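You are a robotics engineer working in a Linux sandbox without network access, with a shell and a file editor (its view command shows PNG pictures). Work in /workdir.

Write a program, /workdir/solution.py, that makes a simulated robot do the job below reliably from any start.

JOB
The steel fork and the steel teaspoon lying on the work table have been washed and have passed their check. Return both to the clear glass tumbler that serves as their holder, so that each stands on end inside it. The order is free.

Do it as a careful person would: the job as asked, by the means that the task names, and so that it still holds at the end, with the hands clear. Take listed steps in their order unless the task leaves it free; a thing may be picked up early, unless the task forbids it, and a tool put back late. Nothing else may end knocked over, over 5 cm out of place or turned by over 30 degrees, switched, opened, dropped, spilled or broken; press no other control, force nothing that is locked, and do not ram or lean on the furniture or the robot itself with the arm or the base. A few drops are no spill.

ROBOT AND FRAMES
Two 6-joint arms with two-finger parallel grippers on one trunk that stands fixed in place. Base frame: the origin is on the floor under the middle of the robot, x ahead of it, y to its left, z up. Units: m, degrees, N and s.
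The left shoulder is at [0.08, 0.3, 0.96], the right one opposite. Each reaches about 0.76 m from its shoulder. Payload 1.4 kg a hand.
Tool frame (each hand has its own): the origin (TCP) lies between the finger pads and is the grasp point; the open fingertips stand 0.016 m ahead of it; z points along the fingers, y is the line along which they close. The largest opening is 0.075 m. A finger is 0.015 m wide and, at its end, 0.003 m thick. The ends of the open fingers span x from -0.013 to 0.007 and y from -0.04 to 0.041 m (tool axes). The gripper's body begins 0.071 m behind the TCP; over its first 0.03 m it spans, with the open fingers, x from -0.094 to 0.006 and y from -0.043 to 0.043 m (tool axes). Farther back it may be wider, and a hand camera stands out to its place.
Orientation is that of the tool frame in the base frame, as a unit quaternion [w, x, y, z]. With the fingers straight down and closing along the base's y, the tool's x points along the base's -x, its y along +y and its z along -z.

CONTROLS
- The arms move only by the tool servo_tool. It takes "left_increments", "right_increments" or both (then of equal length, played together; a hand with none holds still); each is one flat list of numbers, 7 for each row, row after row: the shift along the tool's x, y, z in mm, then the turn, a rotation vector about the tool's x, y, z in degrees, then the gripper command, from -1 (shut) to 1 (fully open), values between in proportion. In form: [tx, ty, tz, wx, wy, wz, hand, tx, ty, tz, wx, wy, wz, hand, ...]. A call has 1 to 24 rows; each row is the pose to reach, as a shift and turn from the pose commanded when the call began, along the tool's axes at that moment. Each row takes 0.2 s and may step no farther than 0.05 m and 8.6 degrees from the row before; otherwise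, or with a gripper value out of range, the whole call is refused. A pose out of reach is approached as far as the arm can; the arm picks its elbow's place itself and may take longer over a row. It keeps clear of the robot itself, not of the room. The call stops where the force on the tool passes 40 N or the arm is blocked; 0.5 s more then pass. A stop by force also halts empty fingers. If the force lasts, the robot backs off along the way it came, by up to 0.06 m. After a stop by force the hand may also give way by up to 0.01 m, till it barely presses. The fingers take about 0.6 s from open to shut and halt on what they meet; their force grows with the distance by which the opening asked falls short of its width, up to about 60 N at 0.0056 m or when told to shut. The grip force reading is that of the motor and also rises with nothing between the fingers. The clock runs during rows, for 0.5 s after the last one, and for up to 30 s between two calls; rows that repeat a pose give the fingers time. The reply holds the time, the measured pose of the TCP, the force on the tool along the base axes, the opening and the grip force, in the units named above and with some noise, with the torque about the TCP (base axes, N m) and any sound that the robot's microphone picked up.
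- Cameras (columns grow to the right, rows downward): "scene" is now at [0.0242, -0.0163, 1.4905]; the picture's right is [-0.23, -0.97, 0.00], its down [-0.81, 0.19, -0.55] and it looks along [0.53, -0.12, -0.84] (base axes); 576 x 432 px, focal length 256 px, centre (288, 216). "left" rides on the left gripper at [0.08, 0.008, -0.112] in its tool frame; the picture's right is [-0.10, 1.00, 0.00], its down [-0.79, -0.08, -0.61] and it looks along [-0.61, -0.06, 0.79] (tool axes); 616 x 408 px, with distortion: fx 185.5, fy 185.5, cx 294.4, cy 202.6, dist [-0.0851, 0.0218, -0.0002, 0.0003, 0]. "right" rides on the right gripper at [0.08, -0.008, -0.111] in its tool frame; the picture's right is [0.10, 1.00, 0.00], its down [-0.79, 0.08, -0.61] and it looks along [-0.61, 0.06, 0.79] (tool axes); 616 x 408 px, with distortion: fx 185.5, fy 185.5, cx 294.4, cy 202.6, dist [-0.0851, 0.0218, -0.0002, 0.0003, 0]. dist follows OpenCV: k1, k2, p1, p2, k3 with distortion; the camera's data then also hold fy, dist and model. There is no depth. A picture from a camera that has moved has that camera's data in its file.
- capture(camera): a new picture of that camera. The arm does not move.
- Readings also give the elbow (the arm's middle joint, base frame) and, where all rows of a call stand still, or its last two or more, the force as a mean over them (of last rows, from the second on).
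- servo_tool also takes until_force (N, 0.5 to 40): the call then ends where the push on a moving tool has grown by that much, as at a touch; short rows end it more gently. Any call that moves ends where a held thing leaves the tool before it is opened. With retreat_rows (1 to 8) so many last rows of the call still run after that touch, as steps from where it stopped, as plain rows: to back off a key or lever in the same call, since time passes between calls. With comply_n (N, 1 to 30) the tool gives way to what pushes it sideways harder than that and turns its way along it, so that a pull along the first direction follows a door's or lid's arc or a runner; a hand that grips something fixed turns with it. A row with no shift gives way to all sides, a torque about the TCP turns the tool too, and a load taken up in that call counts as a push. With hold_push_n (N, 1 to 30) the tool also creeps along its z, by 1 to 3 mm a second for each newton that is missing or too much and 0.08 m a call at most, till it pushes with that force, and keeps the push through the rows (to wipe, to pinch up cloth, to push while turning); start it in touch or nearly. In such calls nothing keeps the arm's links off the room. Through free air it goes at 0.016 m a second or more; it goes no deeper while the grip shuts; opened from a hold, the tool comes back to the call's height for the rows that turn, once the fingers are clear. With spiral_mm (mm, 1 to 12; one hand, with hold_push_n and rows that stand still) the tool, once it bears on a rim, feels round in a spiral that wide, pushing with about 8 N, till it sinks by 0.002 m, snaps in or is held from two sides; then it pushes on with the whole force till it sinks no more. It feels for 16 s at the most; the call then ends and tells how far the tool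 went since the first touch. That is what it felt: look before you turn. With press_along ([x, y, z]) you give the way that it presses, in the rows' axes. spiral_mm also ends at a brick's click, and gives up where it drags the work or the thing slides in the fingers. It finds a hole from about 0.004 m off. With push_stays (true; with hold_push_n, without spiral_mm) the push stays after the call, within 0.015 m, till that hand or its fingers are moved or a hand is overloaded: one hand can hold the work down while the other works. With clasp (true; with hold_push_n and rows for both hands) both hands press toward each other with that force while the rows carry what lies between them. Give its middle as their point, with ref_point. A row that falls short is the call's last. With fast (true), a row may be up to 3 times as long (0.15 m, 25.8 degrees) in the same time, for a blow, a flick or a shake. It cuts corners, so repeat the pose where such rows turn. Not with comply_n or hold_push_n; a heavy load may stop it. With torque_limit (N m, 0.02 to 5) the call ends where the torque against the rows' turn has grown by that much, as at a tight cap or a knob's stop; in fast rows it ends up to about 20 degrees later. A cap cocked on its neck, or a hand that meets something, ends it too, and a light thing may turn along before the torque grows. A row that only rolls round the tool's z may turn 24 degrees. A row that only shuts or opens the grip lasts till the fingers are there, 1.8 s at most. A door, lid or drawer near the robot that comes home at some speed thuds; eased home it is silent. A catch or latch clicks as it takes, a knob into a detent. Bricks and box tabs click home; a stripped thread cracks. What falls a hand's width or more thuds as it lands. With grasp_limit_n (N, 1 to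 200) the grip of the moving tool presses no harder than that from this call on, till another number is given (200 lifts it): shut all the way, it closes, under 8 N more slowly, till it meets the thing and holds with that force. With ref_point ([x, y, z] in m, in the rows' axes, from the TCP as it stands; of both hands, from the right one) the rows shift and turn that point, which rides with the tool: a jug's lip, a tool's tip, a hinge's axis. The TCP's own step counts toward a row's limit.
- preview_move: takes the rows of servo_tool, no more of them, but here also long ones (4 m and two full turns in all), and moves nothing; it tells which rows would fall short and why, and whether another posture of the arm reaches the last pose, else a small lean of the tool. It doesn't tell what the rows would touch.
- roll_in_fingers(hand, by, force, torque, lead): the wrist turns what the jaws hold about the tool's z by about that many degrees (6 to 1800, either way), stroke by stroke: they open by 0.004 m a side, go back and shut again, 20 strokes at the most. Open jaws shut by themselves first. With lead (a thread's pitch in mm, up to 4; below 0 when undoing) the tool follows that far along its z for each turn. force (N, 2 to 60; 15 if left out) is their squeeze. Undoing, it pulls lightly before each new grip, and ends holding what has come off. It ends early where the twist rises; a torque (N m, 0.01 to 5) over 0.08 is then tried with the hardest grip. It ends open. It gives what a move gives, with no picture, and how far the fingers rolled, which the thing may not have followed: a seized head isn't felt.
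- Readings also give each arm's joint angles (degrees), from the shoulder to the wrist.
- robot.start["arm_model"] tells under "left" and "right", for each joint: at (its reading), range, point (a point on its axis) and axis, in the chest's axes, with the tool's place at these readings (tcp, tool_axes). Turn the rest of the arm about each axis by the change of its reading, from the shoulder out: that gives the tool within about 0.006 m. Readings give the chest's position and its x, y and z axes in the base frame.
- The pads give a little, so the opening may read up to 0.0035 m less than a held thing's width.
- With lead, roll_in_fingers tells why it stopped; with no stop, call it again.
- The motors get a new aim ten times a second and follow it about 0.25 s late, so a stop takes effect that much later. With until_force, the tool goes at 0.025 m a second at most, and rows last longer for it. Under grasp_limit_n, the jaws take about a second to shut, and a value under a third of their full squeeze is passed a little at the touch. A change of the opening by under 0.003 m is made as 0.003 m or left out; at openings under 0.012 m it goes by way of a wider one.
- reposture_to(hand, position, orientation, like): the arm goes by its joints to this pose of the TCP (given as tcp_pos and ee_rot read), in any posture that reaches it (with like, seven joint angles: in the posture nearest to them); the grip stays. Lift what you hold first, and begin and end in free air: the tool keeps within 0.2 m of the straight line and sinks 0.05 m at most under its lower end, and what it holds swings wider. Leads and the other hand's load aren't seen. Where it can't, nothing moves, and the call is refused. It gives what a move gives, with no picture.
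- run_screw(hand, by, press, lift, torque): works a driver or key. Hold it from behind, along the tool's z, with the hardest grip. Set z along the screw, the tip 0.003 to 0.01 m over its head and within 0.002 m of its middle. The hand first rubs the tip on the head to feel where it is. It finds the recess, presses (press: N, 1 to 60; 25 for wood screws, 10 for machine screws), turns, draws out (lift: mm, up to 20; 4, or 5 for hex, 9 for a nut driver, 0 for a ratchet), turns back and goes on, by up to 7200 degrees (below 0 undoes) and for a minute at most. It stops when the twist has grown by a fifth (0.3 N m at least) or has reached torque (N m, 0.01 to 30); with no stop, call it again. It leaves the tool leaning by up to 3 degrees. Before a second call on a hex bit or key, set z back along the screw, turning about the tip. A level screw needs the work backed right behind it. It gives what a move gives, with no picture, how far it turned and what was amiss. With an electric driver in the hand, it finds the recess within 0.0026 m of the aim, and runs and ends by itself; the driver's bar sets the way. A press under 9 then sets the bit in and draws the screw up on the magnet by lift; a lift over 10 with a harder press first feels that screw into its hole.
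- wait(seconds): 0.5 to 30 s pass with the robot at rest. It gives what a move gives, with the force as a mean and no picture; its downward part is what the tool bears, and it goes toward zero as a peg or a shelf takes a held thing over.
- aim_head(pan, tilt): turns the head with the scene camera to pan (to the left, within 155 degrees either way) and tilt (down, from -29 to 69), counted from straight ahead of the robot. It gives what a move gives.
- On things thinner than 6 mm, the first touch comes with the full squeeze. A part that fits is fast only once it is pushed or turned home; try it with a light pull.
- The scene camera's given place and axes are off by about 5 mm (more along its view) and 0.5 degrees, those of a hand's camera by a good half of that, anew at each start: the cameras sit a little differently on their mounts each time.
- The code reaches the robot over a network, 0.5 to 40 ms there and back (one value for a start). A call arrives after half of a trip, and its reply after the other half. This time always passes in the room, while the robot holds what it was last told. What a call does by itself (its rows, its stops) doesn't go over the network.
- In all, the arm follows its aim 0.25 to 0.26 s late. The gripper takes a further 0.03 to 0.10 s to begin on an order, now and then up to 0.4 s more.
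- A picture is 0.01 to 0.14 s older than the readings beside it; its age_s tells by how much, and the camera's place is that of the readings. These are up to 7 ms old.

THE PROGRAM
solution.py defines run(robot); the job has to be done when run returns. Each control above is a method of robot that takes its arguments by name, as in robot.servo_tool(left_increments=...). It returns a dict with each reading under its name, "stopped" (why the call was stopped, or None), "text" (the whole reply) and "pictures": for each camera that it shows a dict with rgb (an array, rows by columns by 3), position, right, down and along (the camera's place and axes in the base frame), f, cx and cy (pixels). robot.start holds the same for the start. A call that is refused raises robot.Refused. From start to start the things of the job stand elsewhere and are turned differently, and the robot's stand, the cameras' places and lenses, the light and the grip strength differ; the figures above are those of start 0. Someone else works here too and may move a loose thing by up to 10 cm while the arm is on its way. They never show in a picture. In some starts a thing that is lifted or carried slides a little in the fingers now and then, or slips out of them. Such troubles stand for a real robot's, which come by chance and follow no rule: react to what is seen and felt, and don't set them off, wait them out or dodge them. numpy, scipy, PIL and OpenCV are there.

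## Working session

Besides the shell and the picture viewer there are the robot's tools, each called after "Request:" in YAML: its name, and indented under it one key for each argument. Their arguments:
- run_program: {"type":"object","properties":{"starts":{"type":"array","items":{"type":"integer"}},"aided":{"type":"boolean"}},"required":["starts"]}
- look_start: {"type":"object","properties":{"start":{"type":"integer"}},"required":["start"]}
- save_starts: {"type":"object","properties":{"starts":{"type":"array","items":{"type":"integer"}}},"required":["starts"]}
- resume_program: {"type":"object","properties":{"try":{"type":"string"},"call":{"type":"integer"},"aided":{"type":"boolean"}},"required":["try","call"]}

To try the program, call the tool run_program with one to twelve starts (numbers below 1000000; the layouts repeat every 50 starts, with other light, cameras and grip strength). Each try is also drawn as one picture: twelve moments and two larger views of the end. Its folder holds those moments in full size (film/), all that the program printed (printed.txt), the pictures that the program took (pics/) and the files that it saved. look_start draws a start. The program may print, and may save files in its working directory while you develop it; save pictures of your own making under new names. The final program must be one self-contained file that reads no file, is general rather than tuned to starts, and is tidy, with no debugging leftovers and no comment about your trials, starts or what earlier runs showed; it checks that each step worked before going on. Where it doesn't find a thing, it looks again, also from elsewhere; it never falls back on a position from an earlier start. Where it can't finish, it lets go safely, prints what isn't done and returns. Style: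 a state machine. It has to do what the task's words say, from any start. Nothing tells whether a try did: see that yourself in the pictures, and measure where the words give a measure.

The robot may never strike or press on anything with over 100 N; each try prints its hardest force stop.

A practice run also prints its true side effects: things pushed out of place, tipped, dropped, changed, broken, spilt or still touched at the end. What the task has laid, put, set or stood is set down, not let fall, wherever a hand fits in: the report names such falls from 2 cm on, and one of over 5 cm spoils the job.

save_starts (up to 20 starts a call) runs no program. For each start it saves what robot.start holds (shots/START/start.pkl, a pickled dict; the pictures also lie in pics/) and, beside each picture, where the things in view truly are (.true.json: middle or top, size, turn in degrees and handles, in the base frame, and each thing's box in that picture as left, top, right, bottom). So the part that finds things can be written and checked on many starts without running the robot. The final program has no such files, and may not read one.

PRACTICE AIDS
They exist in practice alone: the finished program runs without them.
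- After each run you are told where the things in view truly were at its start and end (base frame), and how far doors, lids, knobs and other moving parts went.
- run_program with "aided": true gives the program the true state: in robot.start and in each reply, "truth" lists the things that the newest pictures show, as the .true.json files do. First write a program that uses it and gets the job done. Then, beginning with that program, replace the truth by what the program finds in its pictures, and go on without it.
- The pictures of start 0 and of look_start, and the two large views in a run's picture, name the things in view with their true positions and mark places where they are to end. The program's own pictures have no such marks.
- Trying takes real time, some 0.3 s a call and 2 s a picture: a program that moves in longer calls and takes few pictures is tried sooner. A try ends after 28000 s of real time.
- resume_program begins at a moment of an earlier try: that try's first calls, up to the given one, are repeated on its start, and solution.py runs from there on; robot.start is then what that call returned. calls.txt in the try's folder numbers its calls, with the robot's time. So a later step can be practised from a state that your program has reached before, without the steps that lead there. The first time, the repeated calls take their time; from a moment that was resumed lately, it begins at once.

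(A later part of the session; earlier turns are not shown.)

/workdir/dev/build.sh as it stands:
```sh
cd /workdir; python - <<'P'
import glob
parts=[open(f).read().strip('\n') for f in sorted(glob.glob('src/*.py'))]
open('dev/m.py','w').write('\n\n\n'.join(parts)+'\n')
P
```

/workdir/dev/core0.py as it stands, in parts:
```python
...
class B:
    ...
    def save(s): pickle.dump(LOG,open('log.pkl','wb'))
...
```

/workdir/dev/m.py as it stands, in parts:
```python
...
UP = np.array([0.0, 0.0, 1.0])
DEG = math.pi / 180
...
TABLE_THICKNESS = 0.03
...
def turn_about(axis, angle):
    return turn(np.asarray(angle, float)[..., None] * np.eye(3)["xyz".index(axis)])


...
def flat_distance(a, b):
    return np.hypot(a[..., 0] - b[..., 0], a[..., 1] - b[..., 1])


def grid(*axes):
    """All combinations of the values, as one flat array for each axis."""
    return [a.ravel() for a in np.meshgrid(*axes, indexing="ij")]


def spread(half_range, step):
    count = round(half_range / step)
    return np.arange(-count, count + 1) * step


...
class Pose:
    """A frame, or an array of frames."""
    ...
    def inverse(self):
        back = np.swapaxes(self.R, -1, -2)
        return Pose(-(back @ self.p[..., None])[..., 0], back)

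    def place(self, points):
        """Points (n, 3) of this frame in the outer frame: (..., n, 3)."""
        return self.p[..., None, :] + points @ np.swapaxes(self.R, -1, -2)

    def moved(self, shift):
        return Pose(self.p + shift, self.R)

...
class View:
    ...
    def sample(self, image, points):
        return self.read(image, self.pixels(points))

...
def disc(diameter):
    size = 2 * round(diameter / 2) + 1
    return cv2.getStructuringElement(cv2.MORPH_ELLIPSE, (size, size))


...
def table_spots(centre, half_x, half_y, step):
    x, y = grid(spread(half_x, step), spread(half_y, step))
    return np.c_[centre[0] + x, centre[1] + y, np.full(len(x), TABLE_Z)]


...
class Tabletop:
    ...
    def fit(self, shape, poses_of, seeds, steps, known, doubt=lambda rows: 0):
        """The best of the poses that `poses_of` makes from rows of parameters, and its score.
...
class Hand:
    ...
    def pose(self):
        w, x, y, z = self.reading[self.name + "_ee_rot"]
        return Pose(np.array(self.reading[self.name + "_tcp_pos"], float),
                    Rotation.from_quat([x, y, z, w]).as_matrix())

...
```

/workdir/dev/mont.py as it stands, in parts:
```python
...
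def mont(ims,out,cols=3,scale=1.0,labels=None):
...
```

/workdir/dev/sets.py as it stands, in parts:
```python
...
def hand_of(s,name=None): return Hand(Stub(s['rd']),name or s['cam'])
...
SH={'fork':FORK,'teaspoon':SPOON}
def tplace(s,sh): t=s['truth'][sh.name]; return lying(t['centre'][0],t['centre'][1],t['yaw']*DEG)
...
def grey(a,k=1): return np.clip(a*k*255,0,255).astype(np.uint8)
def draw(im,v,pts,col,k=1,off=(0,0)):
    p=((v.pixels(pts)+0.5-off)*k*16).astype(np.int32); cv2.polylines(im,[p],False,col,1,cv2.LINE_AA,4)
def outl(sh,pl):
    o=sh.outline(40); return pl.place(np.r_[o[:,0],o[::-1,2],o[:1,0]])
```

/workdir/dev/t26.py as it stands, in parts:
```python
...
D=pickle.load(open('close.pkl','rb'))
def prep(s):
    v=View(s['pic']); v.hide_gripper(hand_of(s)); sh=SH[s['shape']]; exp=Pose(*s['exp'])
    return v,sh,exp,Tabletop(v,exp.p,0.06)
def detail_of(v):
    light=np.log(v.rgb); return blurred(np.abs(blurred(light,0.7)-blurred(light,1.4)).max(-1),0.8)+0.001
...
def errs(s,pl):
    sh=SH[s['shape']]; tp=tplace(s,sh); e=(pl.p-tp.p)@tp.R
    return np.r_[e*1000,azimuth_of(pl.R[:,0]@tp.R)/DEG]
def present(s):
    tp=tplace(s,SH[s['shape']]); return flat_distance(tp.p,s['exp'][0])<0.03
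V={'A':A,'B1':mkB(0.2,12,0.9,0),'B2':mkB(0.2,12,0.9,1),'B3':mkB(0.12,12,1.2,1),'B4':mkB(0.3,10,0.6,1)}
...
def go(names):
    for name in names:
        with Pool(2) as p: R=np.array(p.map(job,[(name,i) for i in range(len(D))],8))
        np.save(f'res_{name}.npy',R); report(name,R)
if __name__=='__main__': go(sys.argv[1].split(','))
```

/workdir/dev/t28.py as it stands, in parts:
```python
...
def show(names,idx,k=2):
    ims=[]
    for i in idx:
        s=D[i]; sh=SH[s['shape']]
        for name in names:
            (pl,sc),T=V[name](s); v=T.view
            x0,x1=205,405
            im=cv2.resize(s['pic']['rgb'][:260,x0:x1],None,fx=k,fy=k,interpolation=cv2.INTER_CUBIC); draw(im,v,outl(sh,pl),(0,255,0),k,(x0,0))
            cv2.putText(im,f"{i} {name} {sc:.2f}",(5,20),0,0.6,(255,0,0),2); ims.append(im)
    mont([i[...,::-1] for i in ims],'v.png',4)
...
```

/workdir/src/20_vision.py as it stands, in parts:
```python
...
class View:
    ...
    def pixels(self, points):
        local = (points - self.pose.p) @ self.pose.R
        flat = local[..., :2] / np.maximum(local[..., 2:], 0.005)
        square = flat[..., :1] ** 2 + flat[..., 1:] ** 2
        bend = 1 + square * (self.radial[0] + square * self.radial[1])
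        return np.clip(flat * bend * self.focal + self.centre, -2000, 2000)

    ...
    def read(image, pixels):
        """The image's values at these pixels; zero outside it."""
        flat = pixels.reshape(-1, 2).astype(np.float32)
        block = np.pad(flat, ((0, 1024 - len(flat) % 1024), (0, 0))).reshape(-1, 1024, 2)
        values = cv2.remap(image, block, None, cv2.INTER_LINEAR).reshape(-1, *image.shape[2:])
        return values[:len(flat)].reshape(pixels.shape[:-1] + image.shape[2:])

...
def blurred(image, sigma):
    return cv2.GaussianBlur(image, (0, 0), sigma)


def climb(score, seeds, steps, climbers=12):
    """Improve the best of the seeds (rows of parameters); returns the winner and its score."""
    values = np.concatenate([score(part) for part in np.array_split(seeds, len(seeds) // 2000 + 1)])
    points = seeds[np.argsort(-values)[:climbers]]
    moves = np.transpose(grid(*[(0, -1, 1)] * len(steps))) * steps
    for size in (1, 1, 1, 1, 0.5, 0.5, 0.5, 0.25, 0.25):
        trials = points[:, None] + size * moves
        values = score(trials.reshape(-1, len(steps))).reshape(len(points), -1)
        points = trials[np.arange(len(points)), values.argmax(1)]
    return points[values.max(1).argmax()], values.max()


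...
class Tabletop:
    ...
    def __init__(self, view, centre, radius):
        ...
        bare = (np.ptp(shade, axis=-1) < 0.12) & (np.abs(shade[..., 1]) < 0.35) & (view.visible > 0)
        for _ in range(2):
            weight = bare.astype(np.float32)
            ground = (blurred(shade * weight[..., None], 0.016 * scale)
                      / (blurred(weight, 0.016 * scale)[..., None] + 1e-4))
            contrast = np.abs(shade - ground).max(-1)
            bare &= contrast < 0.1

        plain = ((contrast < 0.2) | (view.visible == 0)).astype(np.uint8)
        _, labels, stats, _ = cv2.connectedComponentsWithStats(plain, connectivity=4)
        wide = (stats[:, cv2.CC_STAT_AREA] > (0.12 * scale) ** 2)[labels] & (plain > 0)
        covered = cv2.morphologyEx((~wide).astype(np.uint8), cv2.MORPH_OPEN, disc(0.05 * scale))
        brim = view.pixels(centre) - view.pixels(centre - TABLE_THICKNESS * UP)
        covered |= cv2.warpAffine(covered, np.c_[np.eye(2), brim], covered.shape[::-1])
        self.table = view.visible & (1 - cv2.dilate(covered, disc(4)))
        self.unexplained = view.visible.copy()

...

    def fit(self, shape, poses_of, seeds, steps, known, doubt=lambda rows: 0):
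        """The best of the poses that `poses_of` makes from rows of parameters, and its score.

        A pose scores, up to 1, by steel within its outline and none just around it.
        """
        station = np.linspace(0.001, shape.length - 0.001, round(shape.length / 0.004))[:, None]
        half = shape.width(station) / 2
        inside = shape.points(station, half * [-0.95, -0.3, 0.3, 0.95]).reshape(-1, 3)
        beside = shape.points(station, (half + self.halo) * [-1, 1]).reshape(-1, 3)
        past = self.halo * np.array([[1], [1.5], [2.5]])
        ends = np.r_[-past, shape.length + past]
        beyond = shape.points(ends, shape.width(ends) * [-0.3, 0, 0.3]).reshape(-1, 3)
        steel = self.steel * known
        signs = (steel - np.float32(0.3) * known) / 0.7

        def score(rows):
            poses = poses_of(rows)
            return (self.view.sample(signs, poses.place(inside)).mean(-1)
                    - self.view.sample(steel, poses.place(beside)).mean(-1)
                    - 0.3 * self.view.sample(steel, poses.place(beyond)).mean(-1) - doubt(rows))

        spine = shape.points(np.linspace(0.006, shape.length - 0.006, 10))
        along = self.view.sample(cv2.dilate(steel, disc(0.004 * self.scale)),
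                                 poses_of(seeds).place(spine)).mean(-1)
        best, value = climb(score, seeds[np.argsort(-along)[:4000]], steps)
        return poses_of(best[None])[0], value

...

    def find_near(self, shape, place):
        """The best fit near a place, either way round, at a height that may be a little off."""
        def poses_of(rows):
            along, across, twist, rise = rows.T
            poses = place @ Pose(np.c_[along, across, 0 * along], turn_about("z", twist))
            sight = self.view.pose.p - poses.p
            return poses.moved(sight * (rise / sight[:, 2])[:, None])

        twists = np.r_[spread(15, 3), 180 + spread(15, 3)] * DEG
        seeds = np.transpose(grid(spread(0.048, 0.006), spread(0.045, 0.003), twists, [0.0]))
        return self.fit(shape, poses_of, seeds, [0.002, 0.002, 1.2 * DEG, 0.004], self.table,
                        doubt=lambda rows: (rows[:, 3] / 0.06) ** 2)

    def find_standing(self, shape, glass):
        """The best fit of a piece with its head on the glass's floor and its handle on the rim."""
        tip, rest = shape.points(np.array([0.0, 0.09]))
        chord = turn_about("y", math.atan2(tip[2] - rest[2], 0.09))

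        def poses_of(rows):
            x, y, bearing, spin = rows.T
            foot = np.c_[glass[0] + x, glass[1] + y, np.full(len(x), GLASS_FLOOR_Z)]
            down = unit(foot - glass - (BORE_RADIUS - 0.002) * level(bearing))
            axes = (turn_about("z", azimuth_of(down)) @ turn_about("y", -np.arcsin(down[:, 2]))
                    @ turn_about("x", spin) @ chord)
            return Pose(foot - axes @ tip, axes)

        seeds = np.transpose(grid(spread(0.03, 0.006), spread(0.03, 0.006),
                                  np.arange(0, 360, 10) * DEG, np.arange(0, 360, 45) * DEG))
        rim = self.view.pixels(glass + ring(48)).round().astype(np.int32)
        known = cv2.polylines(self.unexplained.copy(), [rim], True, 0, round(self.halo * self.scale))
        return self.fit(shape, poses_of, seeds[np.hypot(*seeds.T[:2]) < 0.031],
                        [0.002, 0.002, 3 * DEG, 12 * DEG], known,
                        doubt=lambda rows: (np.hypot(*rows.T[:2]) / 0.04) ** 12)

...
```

```bash
cd /workdir && sed -n '18,34p;53,69p;119,134p' runs/019_start65/calls_log.txt | cut -c1-260 | sed "s/('f', [^)]*), //"
```

```text
18 capture {'camera': 'right'}
19 right 2 43.4 [0.6378, -0.0388, 0.9455] [10.3, 5.5, 1.9] 0.0304 0.2 None [] [('t', [0.645, -0.04, 0.907], 43.0, 5, [0.899, 0.915])] [0.761, -0.084, 0.912]
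20 right 7 45.3 [0.6356, -0.0401, 0.9343] [9.2, 5.1, 6.0] 0.0304 0.0 None [] [('t', [0.645, -0.04, 0.907], 43.0, 5, [0.899, 0.915])] [0.761, -0.084, 0.912]
21 right 2 46.3 [0.6353, -0.0391, 0.9334] [-3.5, -1.6, 4.3] 0.0304 0.1 None [] [('t', [0.645, -0.04, 0.907], 43.0, 5, [0.899, 0.915])] [0.761, -0.084, 0.912]
22 right 3 47.4 [0.6361, -0.0395, 0.9368] [-9.5, -4.2, -2.4] 0.0304 0.0 None [] [('t', [0.645, -0.04, 0.907], 43.0, 5, [0.899, 0.915])] [0.761, -0.084, 0.912]
23 capture {'camera': 'right'}
24 right 6 49.5 [0.6354, -0.039, 0.9534] [-13.9, -7.9, -2.8] 0.0304 0.1 None [] [('t', [0.645, -0.04, 0.907], 43.0, 5, [0.899, 0.915])] [0.761, -0.084, 0.912]
25 right 10 52.0 [0.6243, -0.05, 0.9345] [1.8, 1.2, 0.1] 0.0304 0.1 None [] [('t', [0.645, -0.04, 0.907], 43.0, 5, [0.899, 0.915])] [0.761, -0.084, 0.912]
26 right 3 53.1 [0.6253, -0.0542, 0.9508] [-5.6, -2.4, -3.2] 0.0304 0.1 None [] [('t', [0.645, -0.04, 0.907], 43.0, 5, [0.899, 0.915])] [0.761, -0.084, 0.912]
27 right 1 53.8 [0.625, -0.0528, 0.951] [1.9, 1.3, -0.1] 0.0304 0.1 None [] [('t', [0.645, -0.04, 0.907], 43.0, 5, [0.899, 0.915])] [0.761, -0.084, 0.912]
28 right 8 55.9 [0.6248, -0.052, 0.9332] [4.1, 2.1, 5.1] 0.0304 0.1 None [] [('t', [0.645, -0.04, 0.907], 43.0, 5, [0.899, 0.915])] [0.761, -0.084, 0.912]
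29 right 2 56.8 [0.6246, -0.0518, 0.9331] [5.2, 2.7, 5.5] 0.0304 0.0 None [] [('t', [0.645, -0.04, 0.907], 43.0, 5, [0.899, 0.915])] [0.761, -0.084, 0.912]
30 right 3 58.0 [0.6236, -0.0516, 0.9348] [-7.6, -4.3, -1.6] 0.0304 0.1 None [] [('t', [0.645, -0.04, 0.907], 43.0, 5, [0.899, 0.915])] [0.761, -0.084, 0.912]
31 capture {'camera': 'right'}
32 right 5 59.9 [0.6257, -0.0506, 0.9358] [-7.4, -4.9, 0.9] 0.0 26.4 None [] [('t', [0.652, -0.045, 0.907], 44.0, 18, [0.896, 0.919])] [0.761, -0.084, 0.912]
33 right 5 61.4 [0.6251, -0.0519, 0.9532] [-7.9, -3.7, -2.1] 0.0 26.2 None [] [('t', [0.652, -0.045, 0.907], 44.0, 18, [0.896, 0.919])] [0.761, -0.084, 0.912]
34 right 4 62.9 [0.626, -0.0519, 0.9534] [1.2, 0.7, 1.6] 0.024 0.0 None [] [('t', [0.652, -0.045, 0.907], 44.0, 18, [0.896, 0.919])] [0.761, -0.084, 0.912]
53 capture {'camera': 'right'}
54 right 5 108.7 [0.6417, -0.0484, 0.9457] [12.9, 6.0, 0.9] 0.0299 0.0 None [] [('t', [0.656, -0.045, 0.907], 45.0, 18, [0.896, 0.919])] [0.761, -0.084, 0.912]
55 right 8 110.8 [0.6429, -0.0477, 0.9354] [5.3, 2.7, 5.8] 0.0299 0.0 None [] [('t', [0.656, -0.045, 0.907], 45.0, 18, [0.896, 0.919])] [0.761, -0.084, 0.912]
56 right 2 111.7 [0.6426, -0.0476, 0.9352] [3.7, 3.4, 5.9] 0.0299 0.0 None [] [('t', [0.656, -0.045, 0.907], 45.0, 18, [0.896, 0.919])] [0.761, -0.084, 0.912]
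57 right 3 112.9 [0.6419, -0.0467, 0.9368] [-2.7, -1.6, -0.4] 0.0299 0.1 None [] [('t', [0.656, -0.045, 0.907], 45.0, 18, [0.896, 0.919])] [0.761, -0.084, 0.912]
58 capture {'camera': 'right'}
59 right 4 114.5 [0.6428, -0.0459, 0.953] [-8.1, -4.7, -1.2] 0.0299 0.1 None [] [('t', [0.656, -0.045, 0.907], 45.0, 18, [0.896, 0.919])] [0.761, -0.084, 0.912]
60 right 10 117.1 [0.6265, -0.056, 0.9363] [7.4, 3.0, 1.3] 0.0299 0.1 None [] [('t', [0.656, -0.045, 0.907], 45.0, 18, [0.896, 0.919])] [0.761, -0.084, 0.912]
61 right 2 118.1 [0.6221, -0.0602, 0.9417] [1.1, 0.7, -0.4] 0.0299 0.1 None [] [('t', [0.656, -0.045, 0.907], 45.0, 18, [0.896, 0.919])] [0.761, -0.084, 0.912]
62 right 2 119.0 [0.6237, -0.0619, 0.9501] [-3.1, -1.3, -1.8] 0.0299 0.1 None [] [('t', [0.656, -0.045, 0.907], 45.0, 18, [0.896, 0.919])] [0.761, -0.084, 0.912]
63 right 5 120.5 [0.6238, -0.0609, 0.935] [5.1, 3.6, 6.0] 0.0299 0.1 None [] [('t', [0.656, -0.045, 0.907], 45.0, 18, [0.896, 0.919])] [0.761, -0.084, 0.912]
64 right 1 121.2 [0.6239, -0.061, 0.9347] [5.1, 3.5, 7.1] 0.0299 0.0 None [] [('t', [0.656, -0.045, 0.907], 45.0, 18, [0.896, 0.919])] [0.761, -0.084, 0.912]
65 right 2 122.2 [0.6235, -0.061, 0.9355] [-2.4, -0.6, 0.4] 0.0299 0.0 None [] [('t', [0.656, -0.045, 0.907], 45.0, 18, [0.896, 0.919])] [0.761, -0.084, 0.912]
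66 capture {'camera': 'right'}
67 right 5 124.0 [0.6241, -0.0592, 0.9331] [-5.6, -2.1, -0.7] 0.0 33.9 None [] [('t', [0.656, -0.045, 0.907], 46.0, 7, [0.898, 0.916])] [0.761, -0.084, 0.912]
68 right 4 125.4 [0.6251, -0.0588, 0.9494] [-1.8, -0.7, -1.5] 0.0 34.2 None [] [('t', [0.656, -0.044, 0.907], 46.0, 5, [0.899, 0.915])] [0.761, -0.084, 0.912]
69 right 4 126.9 [0.6254, -0.0589, 0.9496] [-5.9, -2.2, -1.8] 0.024 0.0 None [] [('t', [0.656, -0.044, 0.907], 46.0, 5, [0.899, 0.915])] [0.761, -0.084, 0.912]
119 capture {'camera': 'right'}
120 right 3 227.0 [0.6399, -0.0469, 0.9484] [-7.9, -4.2, -1.8] 0.0299 0.2 None [] [('t', [0.654, -0.045, 0.907], 46.0, 0, [0.9, 0.914])] [0.761, -0.084, 0.912]
121 right 7 228.9 [0.6423, -0.0471, 0.9343] [7.8, 3.2, 5.8] 0.0299 0.1 None [] [('t', [0.654, -0.045, 0.907], 46.0, 0, [0.9, 0.914])] [0.761, -0.084, 0.912]
122 right 2 229.8 [0.6422, -0.0481, 0.9343] [10.9, 5.1, 6.4] 0.0299 0.1 None [] [('t', [0.654, -0.045, 0.907], 46.0, 0, [0.9, 0.914])] [0.761, -0.084, 0.912]
123 right 3 230.9 [0.6416, -0.0484, 0.9366] [-14.3, -6.9, -3.4] 0.0299 0.1 None [] [('t', [0.654, -0.045, 0.907], 46.0, 0, [0.9, 0.914])] [0.761, -0.084, 0.912]
124 capture {'camera': 'right'}
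125 right 5 232.8 [0.6406, -0.048, 0.9543] [-8.3, -3.8, -0.9] 0.0299 0.1 None [] [('t', [0.654, -0.045, 0.907], 46.0, 0, [0.9, 0.914])] [0.761, -0.084, 0.912]
126 right 7 234.7 [0.6351, -0.0536, 0.9351] [8.3, 4.3, 1.3] 0.0299 0.1 None [] [('t', [0.654, -0.045, 0.907], 46.0, 0, [0.9, 0.914])] [0.761, -0.084, 0.912]
127 right 3 235.8 [0.6336, -0.0549, 0.9491] [-3.2, -1.4, -2.5] 0.0299 0.0 None [] [('t', [0.654, -0.045, 0.907], 46.0, 0, [0.9, 0.914])] [0.761, -0.084, 0.912]
128 right 8 238.0 [0.6322, -0.0555, 0.9334] [5.8, 3.3, 6.6] 0.0299 0.2 None [] [('t', [0.654, -0.045, 0.907], 46.0, 0, [0.9, 0.914])] [0.761, -0.084, 0.912]
129 right 2 238.9 [0.6321, -0.0553, 0.9333] [5.6, 2.8, 6.5] 0.0299 0.2 None [] [('t', [0.654, -0.045, 0.907], 46.0, 0, [0.9, 0.914])] [0.761, -0.084, 0.912]
130 right 3 240.0 [0.6336, -0.0548, 0.9347] [-7.6, -3.3, -2.6] 0.0299 0.0 None [] [('t', [0.654, -0.045, 0.907], 46.0, 0, [0.9, 0.914])] [0.761, -0.084, 0.912]
131 capture {'camera': 'right'}
132 right 5 242.1 [0.634, -0.0553, 0.9312] [-13.4, -6.0, -1.4] 0.0055 53.4 None [] [('t', [0.651, -0.044, 0.908], 49.0, 6, [0.899, 0.917])] [0.761, -0.084, 0.912]
133 right 5 243.7 [0.6334, -0.0543, 0.9533] [1.1, 0.8, -0.8] 0.002 27.3 None [] [('t', [0.648, -0.043, 0.933], 58.0, 73, [0.91, 0.955])] [0.761, -0.084, 0.912]
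134 right 19 248.1 [0.4275, -0.1554, 0.942] [4.7, 0.7, 0.3] 0.002 27.3 None [] [('t', [0.426, -0.137, 0.923], 99.0, 77, [0.9, 0.946])] [0.761, -0.084, 0.912]
```

```bash
cd /workdir/dev && cat > t30.py <<'P'
import t26
from t26 import *
def steel_map(T,v,exp,frac=0.12,size=12,rng=1.2,fill=1):
    d=detail_of(v)
    sp=table_spots(exp.p,0.06,0.06,0.01); sp=sp[v.sample(v.visible,sp)>0]; grain=np.median(v.sample(d,sp))
    fl=np.maximum(1.6*grain,frac*cv2.dilate(d,disc(size)))
    T.steel=np.clip(np.log(d/fl)/rng,0,1).astype(np.float32)
    if fill:
        n,lab,st,_=cv2.connectedComponentsWithStats(((T.steel<0.5)|(v.visible==0)).astype(np.uint8),connectivity=4)
        T.steel=np.maximum(T.steel,((st[:,cv2.CC_STAT_AREA]<(0.03*T.scale)**2)[lab])).astype(np.float32)
def near5(T,shape,place,pitch_sd,flip=0.25,along_sd=0.2,rise_sd=0.06):
    def poses_of(rows):
        along, across, twist, rise, pitch = rows.T
        poses = place @ Pose(np.c_[along, across, 0 * along], turn_about("z", twist)@turn_about("y",pitch))
        sight = T.view.pose.p - poses.p
        return poses.moved(sight * (rise / sight[:, 2])[:, None])
    twists = np.r_[spread(15, 3), 180 + spread(15, 3)] * DEG
    seeds = np.transpose(grid(spread(0.048, 0.006), spread(0.045, 0.003), twists, [0.0],[0.0]))
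    return T.fit(shape, poses_of, seeds, [0.002, 0.002, 1.2 * DEG, 0.004, 1.5*DEG if pitch_sd else 0], T.table,
        doubt=lambda r: (r[:,3]/rise_sd)**2+(r[:,4]/(pitch_sd or 1))**2+flip*(np.cos(r[:,2])<0)+(r[:,0]/along_sd)**2)
def mkE(pitch_sd,halo=None,smap={},**k):
    def E(s):
        v,sh,exp,T=prep(s); steel_map(T,v,exp,**smap)
        if halo: T.halo=0.001+halo/T.scale
        return near5(T,sh,exp,pitch_sd,**k),T
    return E
V.update(E0=mkE(0),E1=mkE(30*DEG,rise_sd=0.1))
def job(a):
    s=D[a[1]]; (pl,sc),T=V[a[0]](s); h=hand_of(s)
    tips=h.pose.place(np.array([(x,sd*(h.gap/2+0.0015),0.016) for x in(-0.007,0.007) for sd in(1,-1)]))
    loc=pl.inverse().place(tips); tcp=pl.inverse().place(h.pose.p[None])[0]
    return np.r_[sc,errs(s,pl),-np.arcsin(pl.R[2,0])/DEG,loc[:,2].min()*1000,tcp[0]*1000,(tips[:,2].min()-0.9)*1000]
def go(names):
    for name in names:
        with Pool(2) as p: R=np.array(p.map(job,[(name,i) for i in range(len(D))],8))
        np.save(f'res_{name}.npy',R); rep(name,R)
def rep(name,R):
    P=np.array([present(s) for s in D]); r=R[P]; flip=np.abs(r[:,4])>90; ok=~flip
    pin=np.array([s['tag']=='pinch' for s in D])&P
    pairs=[(i-1,i) for i in range(1,len(D)) if pin[i] and D[i-1]['run']==D[i]['run'] and P[i-1]]
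    dd=np.array([R[j,[1,2,5]]-R[i,[1,2,5]] for i,j in pairs])
    absent=np.array([flat_distance(tplace(s,SH[s['shape']]).p,s['exp'][0])>0.06 for s in D])
    q=lambda a,p: np.percentile(a,p,axis=0).T.round(1).tolist()
    print(name,'flips',flip.sum(),'score',np.percentile(r[:,0],[0,2,10,50]).round(2),'|along|',q(np.abs(r[ok,1]),[50,90,100]),'pair d',q(np.abs(dd),[50,90,100]),'pitch',q(r[:,5],[0,10,50,90,100]),'tip h',q(R[pin,6],[0,10,50,90,100]),'felt',q(R[pin,8],[0,10,50,90,100]),'absent',np.sort(R[absent,0]).round(2),flush=True)
if __name__=='__main__': go(sys.argv[1].split(','))
P
time python t30.py E0,E1
```

```text
E0 flips 5 score [0.07 0.33 0.48 0.65] |along| [4.5, 12.4, 74.9] pair d [[2.0, 6.4, 14.0], [1.1, 2.6, 5.9], [0.0, 0.0, 0.0]] pitch [0.0, -0.0, -0.0, 0.0, 0.0] tip h [-7.8, -5.4, 0.1, 8.4, 17.0] felt [-2.5, -1.3, 1.1, 11.8, 15.3] absent [-0.14 -0.06 -0.01  0.05  0.09  0.12  0.12  0.13  0.18  0.23  0.4   0.46]
E1 flips 5 score [0.07 0.42 0.5  0.67] |along| [4.7, 11.9, 74.9] pair d [[2.1, 6.2, 20.9], [1.0, 2.6, 4.1], [0.8, 2.7, 7.5]] pitch [-6.7, -1.6, 1.1, 3.5, 9.0] tip h [-9.4, -5.3, 1.1, 9.6, 17.9] felt [-2.5, -1.3, 1.1, 11.8, 15.3] absent [-0.14 -0.05  0.06  0.06  0.08  0.13  0.14  0.18  0.19  0.27  0.4   0.53]
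real	2m59.856s
user	5m11.533s
sys	0m41.427s
```

```bash
cd /workdir/dev && ls res_* && cat > t31.py <<'P'
from t30 import *
R=np.load('res_E1.npy'); R0=np.load('res_E0.npy')
P=np.array([present(s) for s in D])
for i,s in enumerate(D):
    tp=tplace(s,SH[s['shape']]); ef=(s['exp'][1][:,0]@tp.R[:,0])<0
    if P[i] and (abs(R[i,4])>90 or R[i,0]<0.45): print(i,s['id'],s['tag'],s['shape'],'expected flipped' if ef else '',R[i].round(2))
pin=[i for i,s in enumerate(D) if P[i] and s['tag']=='pinch']
print('felt tipH rise pitch toolz')
for i in sorted(pin,key=lambda i:R[i,8])[::3]: print(D[i]['id'],D[i]['shape'][0],R[i,[8,6,3,5]].round(1),R0[i,[6,3]].round(1),hand_of(D[i]).pose.R[:,2].round(2))
P
python t31.py
```

```text
res_A.npy
res_B1.npy
res_B2.npy
res_B3.npy
res_B4.npy
res_E0.npy
res_E1.npy
5 014s50:7 pinch teaspoon  [  0.41  -0.37  -0.27   3.     1.35  -1.12  -2.21 -22.36   0.45]
187 019s65:4 approach teaspoon expected flipped [   0.46    4.67    2.57   -4.   -179.5    -1.87   33.95   -2.79   29.65]
191 019s65:9 approach teaspoon  [  0.27  43.83  -2.96  -4.     3.55   9.    38.75 -64.73  42.91]
193 019s65:12 approach teaspoon expected flipped [   0.6     8.05    3.5    -1.   -175.7     0.38   31.37   -0.29   30.41]
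194 019s65:13 approach teaspoon  [  0.44  20.62   0.32  13.     6.1   -0.75  15.58 -27.18  28.29]
198 019s65:18 approach teaspoon  [  0.42   7.84   5.14  -4.     1.7    4.5   29.03 -26.31  26.48]
199 019s65:19 approach teaspoon expected flipped [   0.56   14.03    1.13    0.   -179.8     1.13   26.11    4.74   26.1 ]
200 019s65:20 approach teaspoon  [  0.07  74.93 -17.75  -2.     5.3   -0.    55.72 -70.29  53.72]
201 019s65:22 approach teaspoon  [  0.44  10.37   5.55  -5.     3.42   3.75  31.52 -23.3   27.52]
202 019s65:23 approach teaspoon expected flipped [   0.51   10.46    3.02   -2.   -178.98    0.75   32.71    3.68   30.72]
203 019s65:24 approach teaspoon  [  0.4   10.45  -1.13  20.     2.22   2.25  12.93 -17.66  33.4 ]
205 019s65:27 approach teaspoon expected flipped [   0.54    7.13    2.12   -3.   -179.88   -0.37   29.53    1.12   26.51]
223 019s65:50 pinch fork  [  0.42 -22.07  -1.93   5.     4.32   5.25  -1.02 -15.73   5.14]
227 019s65:55 pinch fork  [  0.42 -14.95  -0.93   8.     4.02   5.62  -5.18 -28.98   5.43]
229 019s65:58 pinch fork  [  0.41 -11.89   0.33  12.     3.95   3.37  -7.08 -32.23   6.72]
felt tipH rise pitch toolz
015s53:2 t [-2.5  1.5 -4.  -1.9] [-0.5 -2. ] [ 0.33  0.12 -0.94]
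019s63:3 t [-2.1 -4.   0.   3.7] [-4.1  2. ] [ 0.02 -0.33 -0.94]
015s58:5 t [-1.9  4.4 -7.   2.6] [ 2.1 -4. ] [ 0.1   0.15 -0.98]
019s59:12 t [-1.4  1.5 -3.   0.4] [ 1.6 -3. ] [ 0.06  0.11 -0.99]
019s60:10 f [-1.2  0.6 -4.   3.4] [-2.2  1. ] [ 0.08  0.06 -0.99]
019s62:7 t [-0.9 -3.   2.   0.4] [-2.9  2. ] [ 0.02 -0.11 -0.99]
019s54:7 f [ -0.7  11.6 -12.   -3.4] [ 6.3 -7. ] [ 0.11 -0.15 -0.98]
019s59:6 t [-0.6  1.1 -2.   1.1] [ 0.4 -1. ] [ 0.03 -0.12 -0.99]
019s52:4 t [-0.5  0.1 -1.   0.8] [ 0.5 -1. ] [-0.02  0.1  -0.99]
019s51:12 f [ -0.3   9.3 -10.    1.9] [ 3.7 -4. ] [-0.08  0.33 -0.94]
019s51:15 f [-0.3 -2.3  2.  -0. ] [-2.3  2. ] [-0.08  0.33 -0.94]
019s61:7 t [ 0.   7.2 -8.   3.4] [ 3. -3.] [ 0.11 -0.04 -0.99]
014s50:12 f [ 0.2  8.2 -8.  -0. ] [ 4.2 -4. ] [-0.11 -0.31 -0.94]
014s50:7 t [ 0.4 -2.2  3.  -1.1] [-1.6  2. ] [ 0.05  0.07 -1.  ]
019s59:2 t [0.6 0.6 0.  1.1] [-1.4  2. ] [ 0.38  0.   -0.93]
018s91:2 t [ 0.7  5.4 -4.  -2.2] [ 1.7 -1. ] [ 0.25 -0.01 -0.97]
014s50:15 f [ 0.7 -2.3  3.   1.1] [-3.3  4. ] [ 0.25  0.23 -0.94]
019s52:9 f [ 0.9  3.3 -3.   1.1] [-1.1  2. ] [ 0.01  0.01 -1.  ]
019s56:9 f [ 1.1 -0.4  1.   1.1] [-0.9  2. ] [ 0.16  0.17 -0.97]
015s70:4 t [ 1.4  2.9  0.  -5.3] [-7.6  9. ] [ 0.18  0.01 -0.98]
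018s50:8 f [ 1.8 -8.  10.  -0.4] [-7.2  9. ] [ 0.12  0.32 -0.94]
019s59:9 t [ 1.9  2.2 -1.   3. ] [ 5.9 -4. ] [ 0.38 -0.33 -0.86]
015s55:7 f [2.5 0.  1.  3.4] [-0.5  3. ] [ 0.04  0.18 -0.98]
019s65:37 t [ 2.9 -0.7  3.   2.2] [-2.1  5. ] [ 0.07 -0.1  -0.99]
019s62:16 f [ 3.  -0.5  3.   2.6] [-5.  8.] [ 0.34  0.03 -0.94]
015s58:10 f [ 3.4 12.  -8.  -1.5] [ 14.4 -11. ] [ 0.03 -0.26 -0.96]
015s53:10 f [ 3.8  3.4  1.  -3.4] [-3.2  7. ] [ 0.07 -0.17 -0.98]
019s60:2 t [ 3.9  3.9  0.  -0.4] [3.9 0. ] [-0.03  0.2  -0.98]
019s66:10 f [ 4.2 -0.6  5.   3.7] [-4.8  9. ] [ 0.26 -0.22 -0.94]
019s65:50 f [ 5.1 -1.   5.   5.2] [ 7.1 -2. ] [-0.03  0.34 -0.94]
015s86:7 t [ 5.5 -3.4  8.   1.9] [-3.5  9. ] [ 0.13  0.05 -0.99]
019s65:58 f [ 6.7 -7.1 12.   3.4] [-6.3 13. ] [-0.02  0.34 -0.94]
019s62:4 t [ 7.8 10.9 -2.   4.5] [2.8 5. ] [ 0.46 -0.47 -0.75]
019s65:16 t [12.7 -0.5 12.   5.2] [8.7 4. ] [ 0.73  0.18 -0.66]
019s65:34 t [13.3  7.   6.   0.8] [8.3 5. ] [ 0.62  0.31 -0.72]
019s65:15 t [14.   9.6  4.   3. ] [17. -3.] [ 0.73  0.19 -0.66]
019s65:33 t [15.3 13.5  1.   5.6] [10.3  5. ] [ 0.62  0.33 -0.71]
```

```bash
cd /workdir/dev && cat > t32.py <<'P'
import t30
from t30 import *
def felt(s):
    h=hand_of(s); tips=h.pose.place(np.array([(x,sd*(h.gap/2+0.0015),0.016) for x in(-0.007,0.007) for sd in(1,-1)])); return tips[:,2].min()-0.9
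def mkF(pitch_sd,rise_a,rise_p,halo=None,smap={},**k):
    def E(s):
        v,sh,exp,T=prep(s); steel_map(T,v,exp,**smap)
        if exp.R[:,0]@tplace(s,sh).R[:,0]<0: exp=Pose(exp.p,exp.R@turn_about('z',math.pi))
        if halo: T.halo=0.001+halo/T.scale
        if s['tag']=='pinch': exp=exp.moved((felt(s)-0.001)*UP)
        return near5(T,sh,exp,pitch_sd,rise_sd=rise_p if s['tag']=='pinch' else rise_a,**k),T
    return E
V.update(F1=mkF(30*DEG,0.06,0.02),F2=mkF(30*DEG,0.06,0.02,halo=5),F3=mkF(30*DEG,0.06,0.02,halo=5,smap=dict(frac=0.08,rng=1.4)))
def show(names,idx,k=2):
    ims=[]
    for i in idx:
        s=D[i]; sh=SH[s['shape']]
        for name in names:
            (pl,sc),T=V[name](s); v=T.view; x0,x1=205,405
            for src in (s['pic']['rgb'],np.dstack([grey(T.steel*T.table)]*3)//2):
                im=cv2.resize(src[:260,x0:x1],None,fx=k,fy=k,interpolation=cv2.INTER_CUBIC); draw(im,v,outl(sh,pl),(0,255,0),k,(x0,0))
                cv2.putText(im,f"{i} {name} {sc:.2f}",(5,20),0,0.6,(255,0,0),2); ims.append(im)
    mont([i[...,::-1] for i in ims],'v.png',4)
if __name__=='__main__':
    if len(sys.argv)>2: show(sys.argv[1].split(','),[int(a) for a in sys.argv[2].split(',')])
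    else: go(sys.argv[1].split(','))
P
python t32.py F2 5,223,200,194; time python t32.py F1,F2,F3
```

```text
F1 flips 0 score [0.07 0.4  0.49 0.67] |along| [4.3, 12.6, 72.9] pair d [[2.2, 7.8, 20.5], [1.2, 2.5, 4.5], [0.8, 3.1, 10.9]] pitch [-7.1, -2.0, 1.1, 3.9, 9.0] tip h [-4.7, -1.7, 1.0, 2.9, 5.9] felt [-2.5, -1.3, 1.1, 11.8, 15.3] absent [-0.14 -0.05  0.05  0.08  0.09  0.12  0.14  0.15  0.18  0.23  0.4   0.51]
F2 flips 0 score [0.08 0.46 0.54 0.69] |along| [4.7, 13.7, 87.2] pair d [[2.1, 8.6, 18.4], [1.1, 3.0, 9.0], [1.1, 3.4, 8.6]] pitch [-6.8, -2.2, 0.9, 3.7, 8.6] tip h [-4.3, -0.6, 1.2, 2.8, 7.1] felt [-2.5, -1.3, 1.1, 11.8, 15.3] absent [-0.14 -0.02  0.05  0.1   0.11  0.13  0.18  0.19  0.21  0.32  0.39  0.58]
F3 flips 0 score [0.05 0.45 0.57 0.75] |along| [5.1, 13.5, 46.4] pair d [[1.7, 6.9, 24.0], [1.2, 3.1, 7.7], [1.1, 3.0, 10.9]] pitch [-7.9, -2.2, 1.1, 4.1, 8.6] tip h [-2.5, -0.6, 1.1, 2.9, 6.3] felt [-2.5, -1.3, 1.1, 11.8, 15.3] absent [-0.12 -0.02  0.07  0.1   0.15  0.16  0.18  0.21  0.25  0.34  0.4   0.59]
real	4m25.363s
user	7m36.418s
sys	1m3.932s
```

View /workdir/dev/v.png

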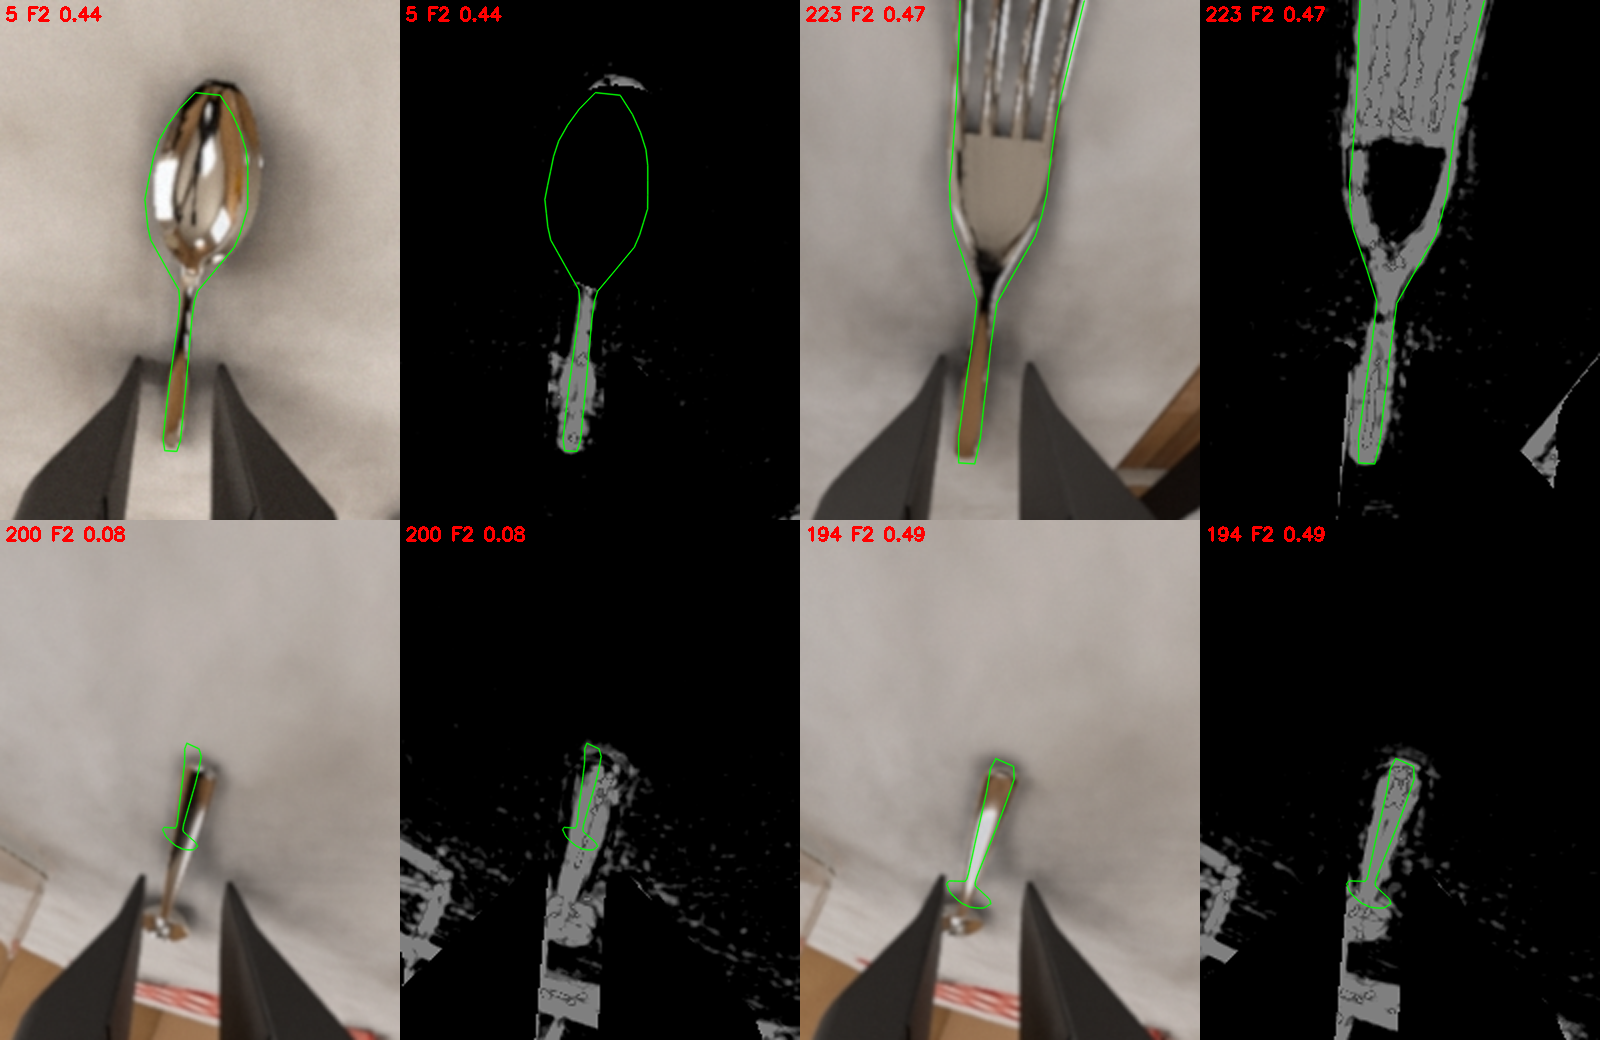

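```bash
cd /workdir && python - <<'P'
s=open('src/20_vision.py').read()
old=s[s.index("        plain = ((contrast < 0.2)"):s.index("    def fit(self, shape")]
new='''        close = scale > 600
        plain = ((contrast < 0.2) | (view.visible == 0)).astype(np.uint8)
        clutter = (plain == 0) | small_patches(plain, 0.12 * scale)
        covered = cv2.morphologyEx(clutter.astype(np.uint8), cv2.MORPH_OPEN,
                                   disc((0.09 if close else 0.05) * scale))
        brim = view.pixels(centre) - view.pixels(centre - TABLE_THICKNESS * UP)
        covered |= cv2.warpAffine(covered, np.c_[np.eye(2), brim], covered.shape[::-1])
        self.table = view.visible & (1 - cv2.dilate(covered, disc(4)))
        self.unexplained = view.visible.copy()

        if close:       # fine detail tells even pale steel from its shadow
            detail = blurred(np.abs(blurred(light, 0.7) - blurred(light, 1.4)).max(-1), 0.8) + 0.001
            floor = np.maximum(1.6 * np.median(view.sample(detail, spots)),
                               0.08 * cv2.dilate(detail, disc(12)))
            self.steel = np.clip(np.log(detail / floor) / 1.4, 0, 1)
            smooth = (self.steel < 0.5) | (view.visible == 0)
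            self.steel[small_patches(smooth.astype(np.uint8), 0.04 * scale)] = 1
            self.halo = 0.001 + 5 / scale
        else:
            detail = cv2.morphologyEx(shade, cv2.MORPH_GRADIENT, disc(2)).max(-1)
            self.steel = np.tanh(np.maximum(detail - 0.04, 0) / 0.2
                                 + np.maximum(contrast - 0.25, 0) / 0.4)
            self.halo = 0.001 + 2.5 / scale

'''
s=s.replace(old,new)
s=s.replace('''def climb(score''','''def small_patches(mask, size):
    """Those connected parts of a mask that are smaller than a square of this size."""
    _, labels, stats, _ = cv2.connectedComponentsWithStats(mask, connectivity=4)
    return (stats[:, cv2.CC_STAT_AREA] < size ** 2)[labels] & (mask > 0)


def climb(score''')
old=s[s.index("    def find_near("):s.index("    def find_standing(")]
new='''    def find_near(self, shape, place, height_felt):
        """The best fit near a place; the wrist's give makes the table seem raised and sloping."""
        def poses_of(rows):
            along, across, twist, rise, slope = rows.T
            poses = place @ Pose(np.c_[along, across, 0 * along],
                                 turn_about("z", twist) @ turn_about("y", slope))
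            sight = self.view.pose.p - poses.p
            return poses.moved(sight * (rise / sight[:, 2])[:, None])

        def doubt(rows):
            along, _, twist, rise, slope = rows.T
            return ((along / 0.2) ** 2 + 0.25 * (np.cos(twist) < 0) + (slope / (30 * DEG)) ** 2
                    + (rise / (0.02 if height_felt else 0.08)) ** 2)

        twists = np.r_[spread(15, 3), 180 + spread(15, 3)] * DEG
        rises = [0.0] if height_felt else [-0.004, 0.004, 0.012]
        seeds = np.transpose(grid(spread(0.048, 0.006), spread(0.045, 0.003), twists, rises, [0.0]))
        return self.fit(shape, poses_of, seeds, [0.002, 0.002, 1.2 * DEG, 0.004, 1.5 * DEG],
                        self.table, doubt)

'''
s=s.replace(old,new)
s=s.replace('''                                 poses_of(seeds).place(spine)).mean(-1)
        best, value = climb(score, seeds[np.argsort(-along)[:4000]], steps)''','''                                 poses_of(seeds).place(spine)).mean(-1)
        best, value = climb(score, seeds[np.argsort(doubt(seeds) - along)[:4000]], steps)''')
open('src/20_vision.py','w').write(s)
P
sh dev/build.sh; cd dev; cat > t33.py <<'P'
from t32 import *
def G(s):
    v,sh,exp,T=prep(s)
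    if exp.R[:,0]@tplace(s,sh).R[:,0]<0: exp=Pose(exp.p,exp.R@turn_about('z',math.pi))
    if s['tag']=='pinch': exp=exp.moved((felt(s)-0.001)*UP)
    return T.find_near(sh,exp,s['tag']=='pinch'),T
V['G']=G
if __name__=='__main__':
    if len(sys.argv)>1: show(['G'],[int(a) for a in sys.argv[1].split(',')])
    else:
        go(['G']); R=np.load('res_G.npy')
        for i in np.argsort(R[:,0])[:24]: print(i,D[i]['id'],D[i]['tag'],D[i]['shape'],'present' if present(D[i]) else 'moved',R[i,:6].round(2))
P
time python t33.py; python t33.py 5,200,194,191,227,229
```

```text
G flips 0 score [0.06 0.53 0.6  0.76] |along| [5.2, 13.3, 87.1] pair d [[1.7, 9.0, 24.0], [1.3, 3.2, 7.7], [1.1, 3.0, 10.9]] pitch [-6.0, -2.2, 1.1, 4.1, 8.2] tip h [-4.8, -0.9, 1.1, 2.9, 6.3] felt [-2.5, -1.3, 1.1, 11.8, 15.3] absent [-0.12 -0.07 -0.02  0.07  0.09  0.14  0.18  0.18  0.25  0.34  0.4   0.59]
80 018s58:4 approach teaspoon moved [ -0.12 -93.55  87.96   1.     8.02  -1.12]
44 015s70:1 approach teaspoon moved [-0.07 -7.23 30.64  1.   13.2   0.75]
185 019s65:1 approach teaspoon moved [ -0.02 -27.19  15.21   0.    15.35   3.  ]
200 019s65:20 approach teaspoon present [  0.06  87.06 -19.2   -9.     4.4    4.5 ]
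162 019s62:1 approach teaspoon moved [  0.07 -26.27 104.3   -5.     3.15  -1.87]
33 015s55:11 approach fork moved [  0.09  16.26 -17.86  -1.    16.5   -0.  ]
152 019s61:1 approach teaspoon moved [  0.14   7.03 -42.34  -6.     1.5   -0.38]
119 019s52:1 approach teaspoon moved [  0.18   6.93   5.95 -11.    -7.35   0.  ]
230 019s66:1 approach teaspoon moved [ 0.18 20.86  3.34 -3.    5.87 -2.25]
130 019s56:1 approach teaspoon moved [ 0.25 25.71 -4.03 -2.   -6.82 -0.  ]
191 019s65:9 approach teaspoon present [ 0.3  47.7   2.53 -8.    3.85  8.25]
137 019s59:4 approach teaspoon moved [ 0.34 21.49  2.06  1.    3.12  0.  ]
173 019s63:1 approach teaspoon moved [ 0.4  25.57 -3.38  3.    3.9  -0.38]
203 019s65:24 approach teaspoon present [ 0.41 22.65 -0.36 17.    4.32 -0.75]
198 019s65:18 approach teaspoon present [ 0.46 14.34  5.13 -8.    0.8   2.62]
209 019s65:31 approach teaspoon moved [ 0.5  -2.03  3.41  5.    3.72  4.12]
225 019s65:52 pinch fork present [  0.53 -16.16  -1.21   5.34   3.12   5.62]
211 019s65:33 pinch teaspoon present [ 0.53 -6.81  3.6  14.26  2.22  1.5 ]
194 019s65:13 approach teaspoon present [ 0.53 22.82  1.65 14.    6.7  -0.38]
201 019s65:22 approach teaspoon present [ 0.53  6.9   5.57 -3.    2.82  5.25]
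32 015s55:7 pinch fork present [  0.55 -13.65  -8.66   0.52  -3.8    0.38]
106 018s91:13 pinch fork present [ 0.56 -6.19  4.33  1.42  0.7   2.62]
229 019s65:58 pinch fork present [  0.56 -26.7   -1.38   5.72   3.35   3.38]
227 019s65:55 pinch fork present [  0.56 -15.13   0.11   7.43   2.52   6.  ]
real	1m34.881s
user	2m46.373s
sys	0m20.399s
```

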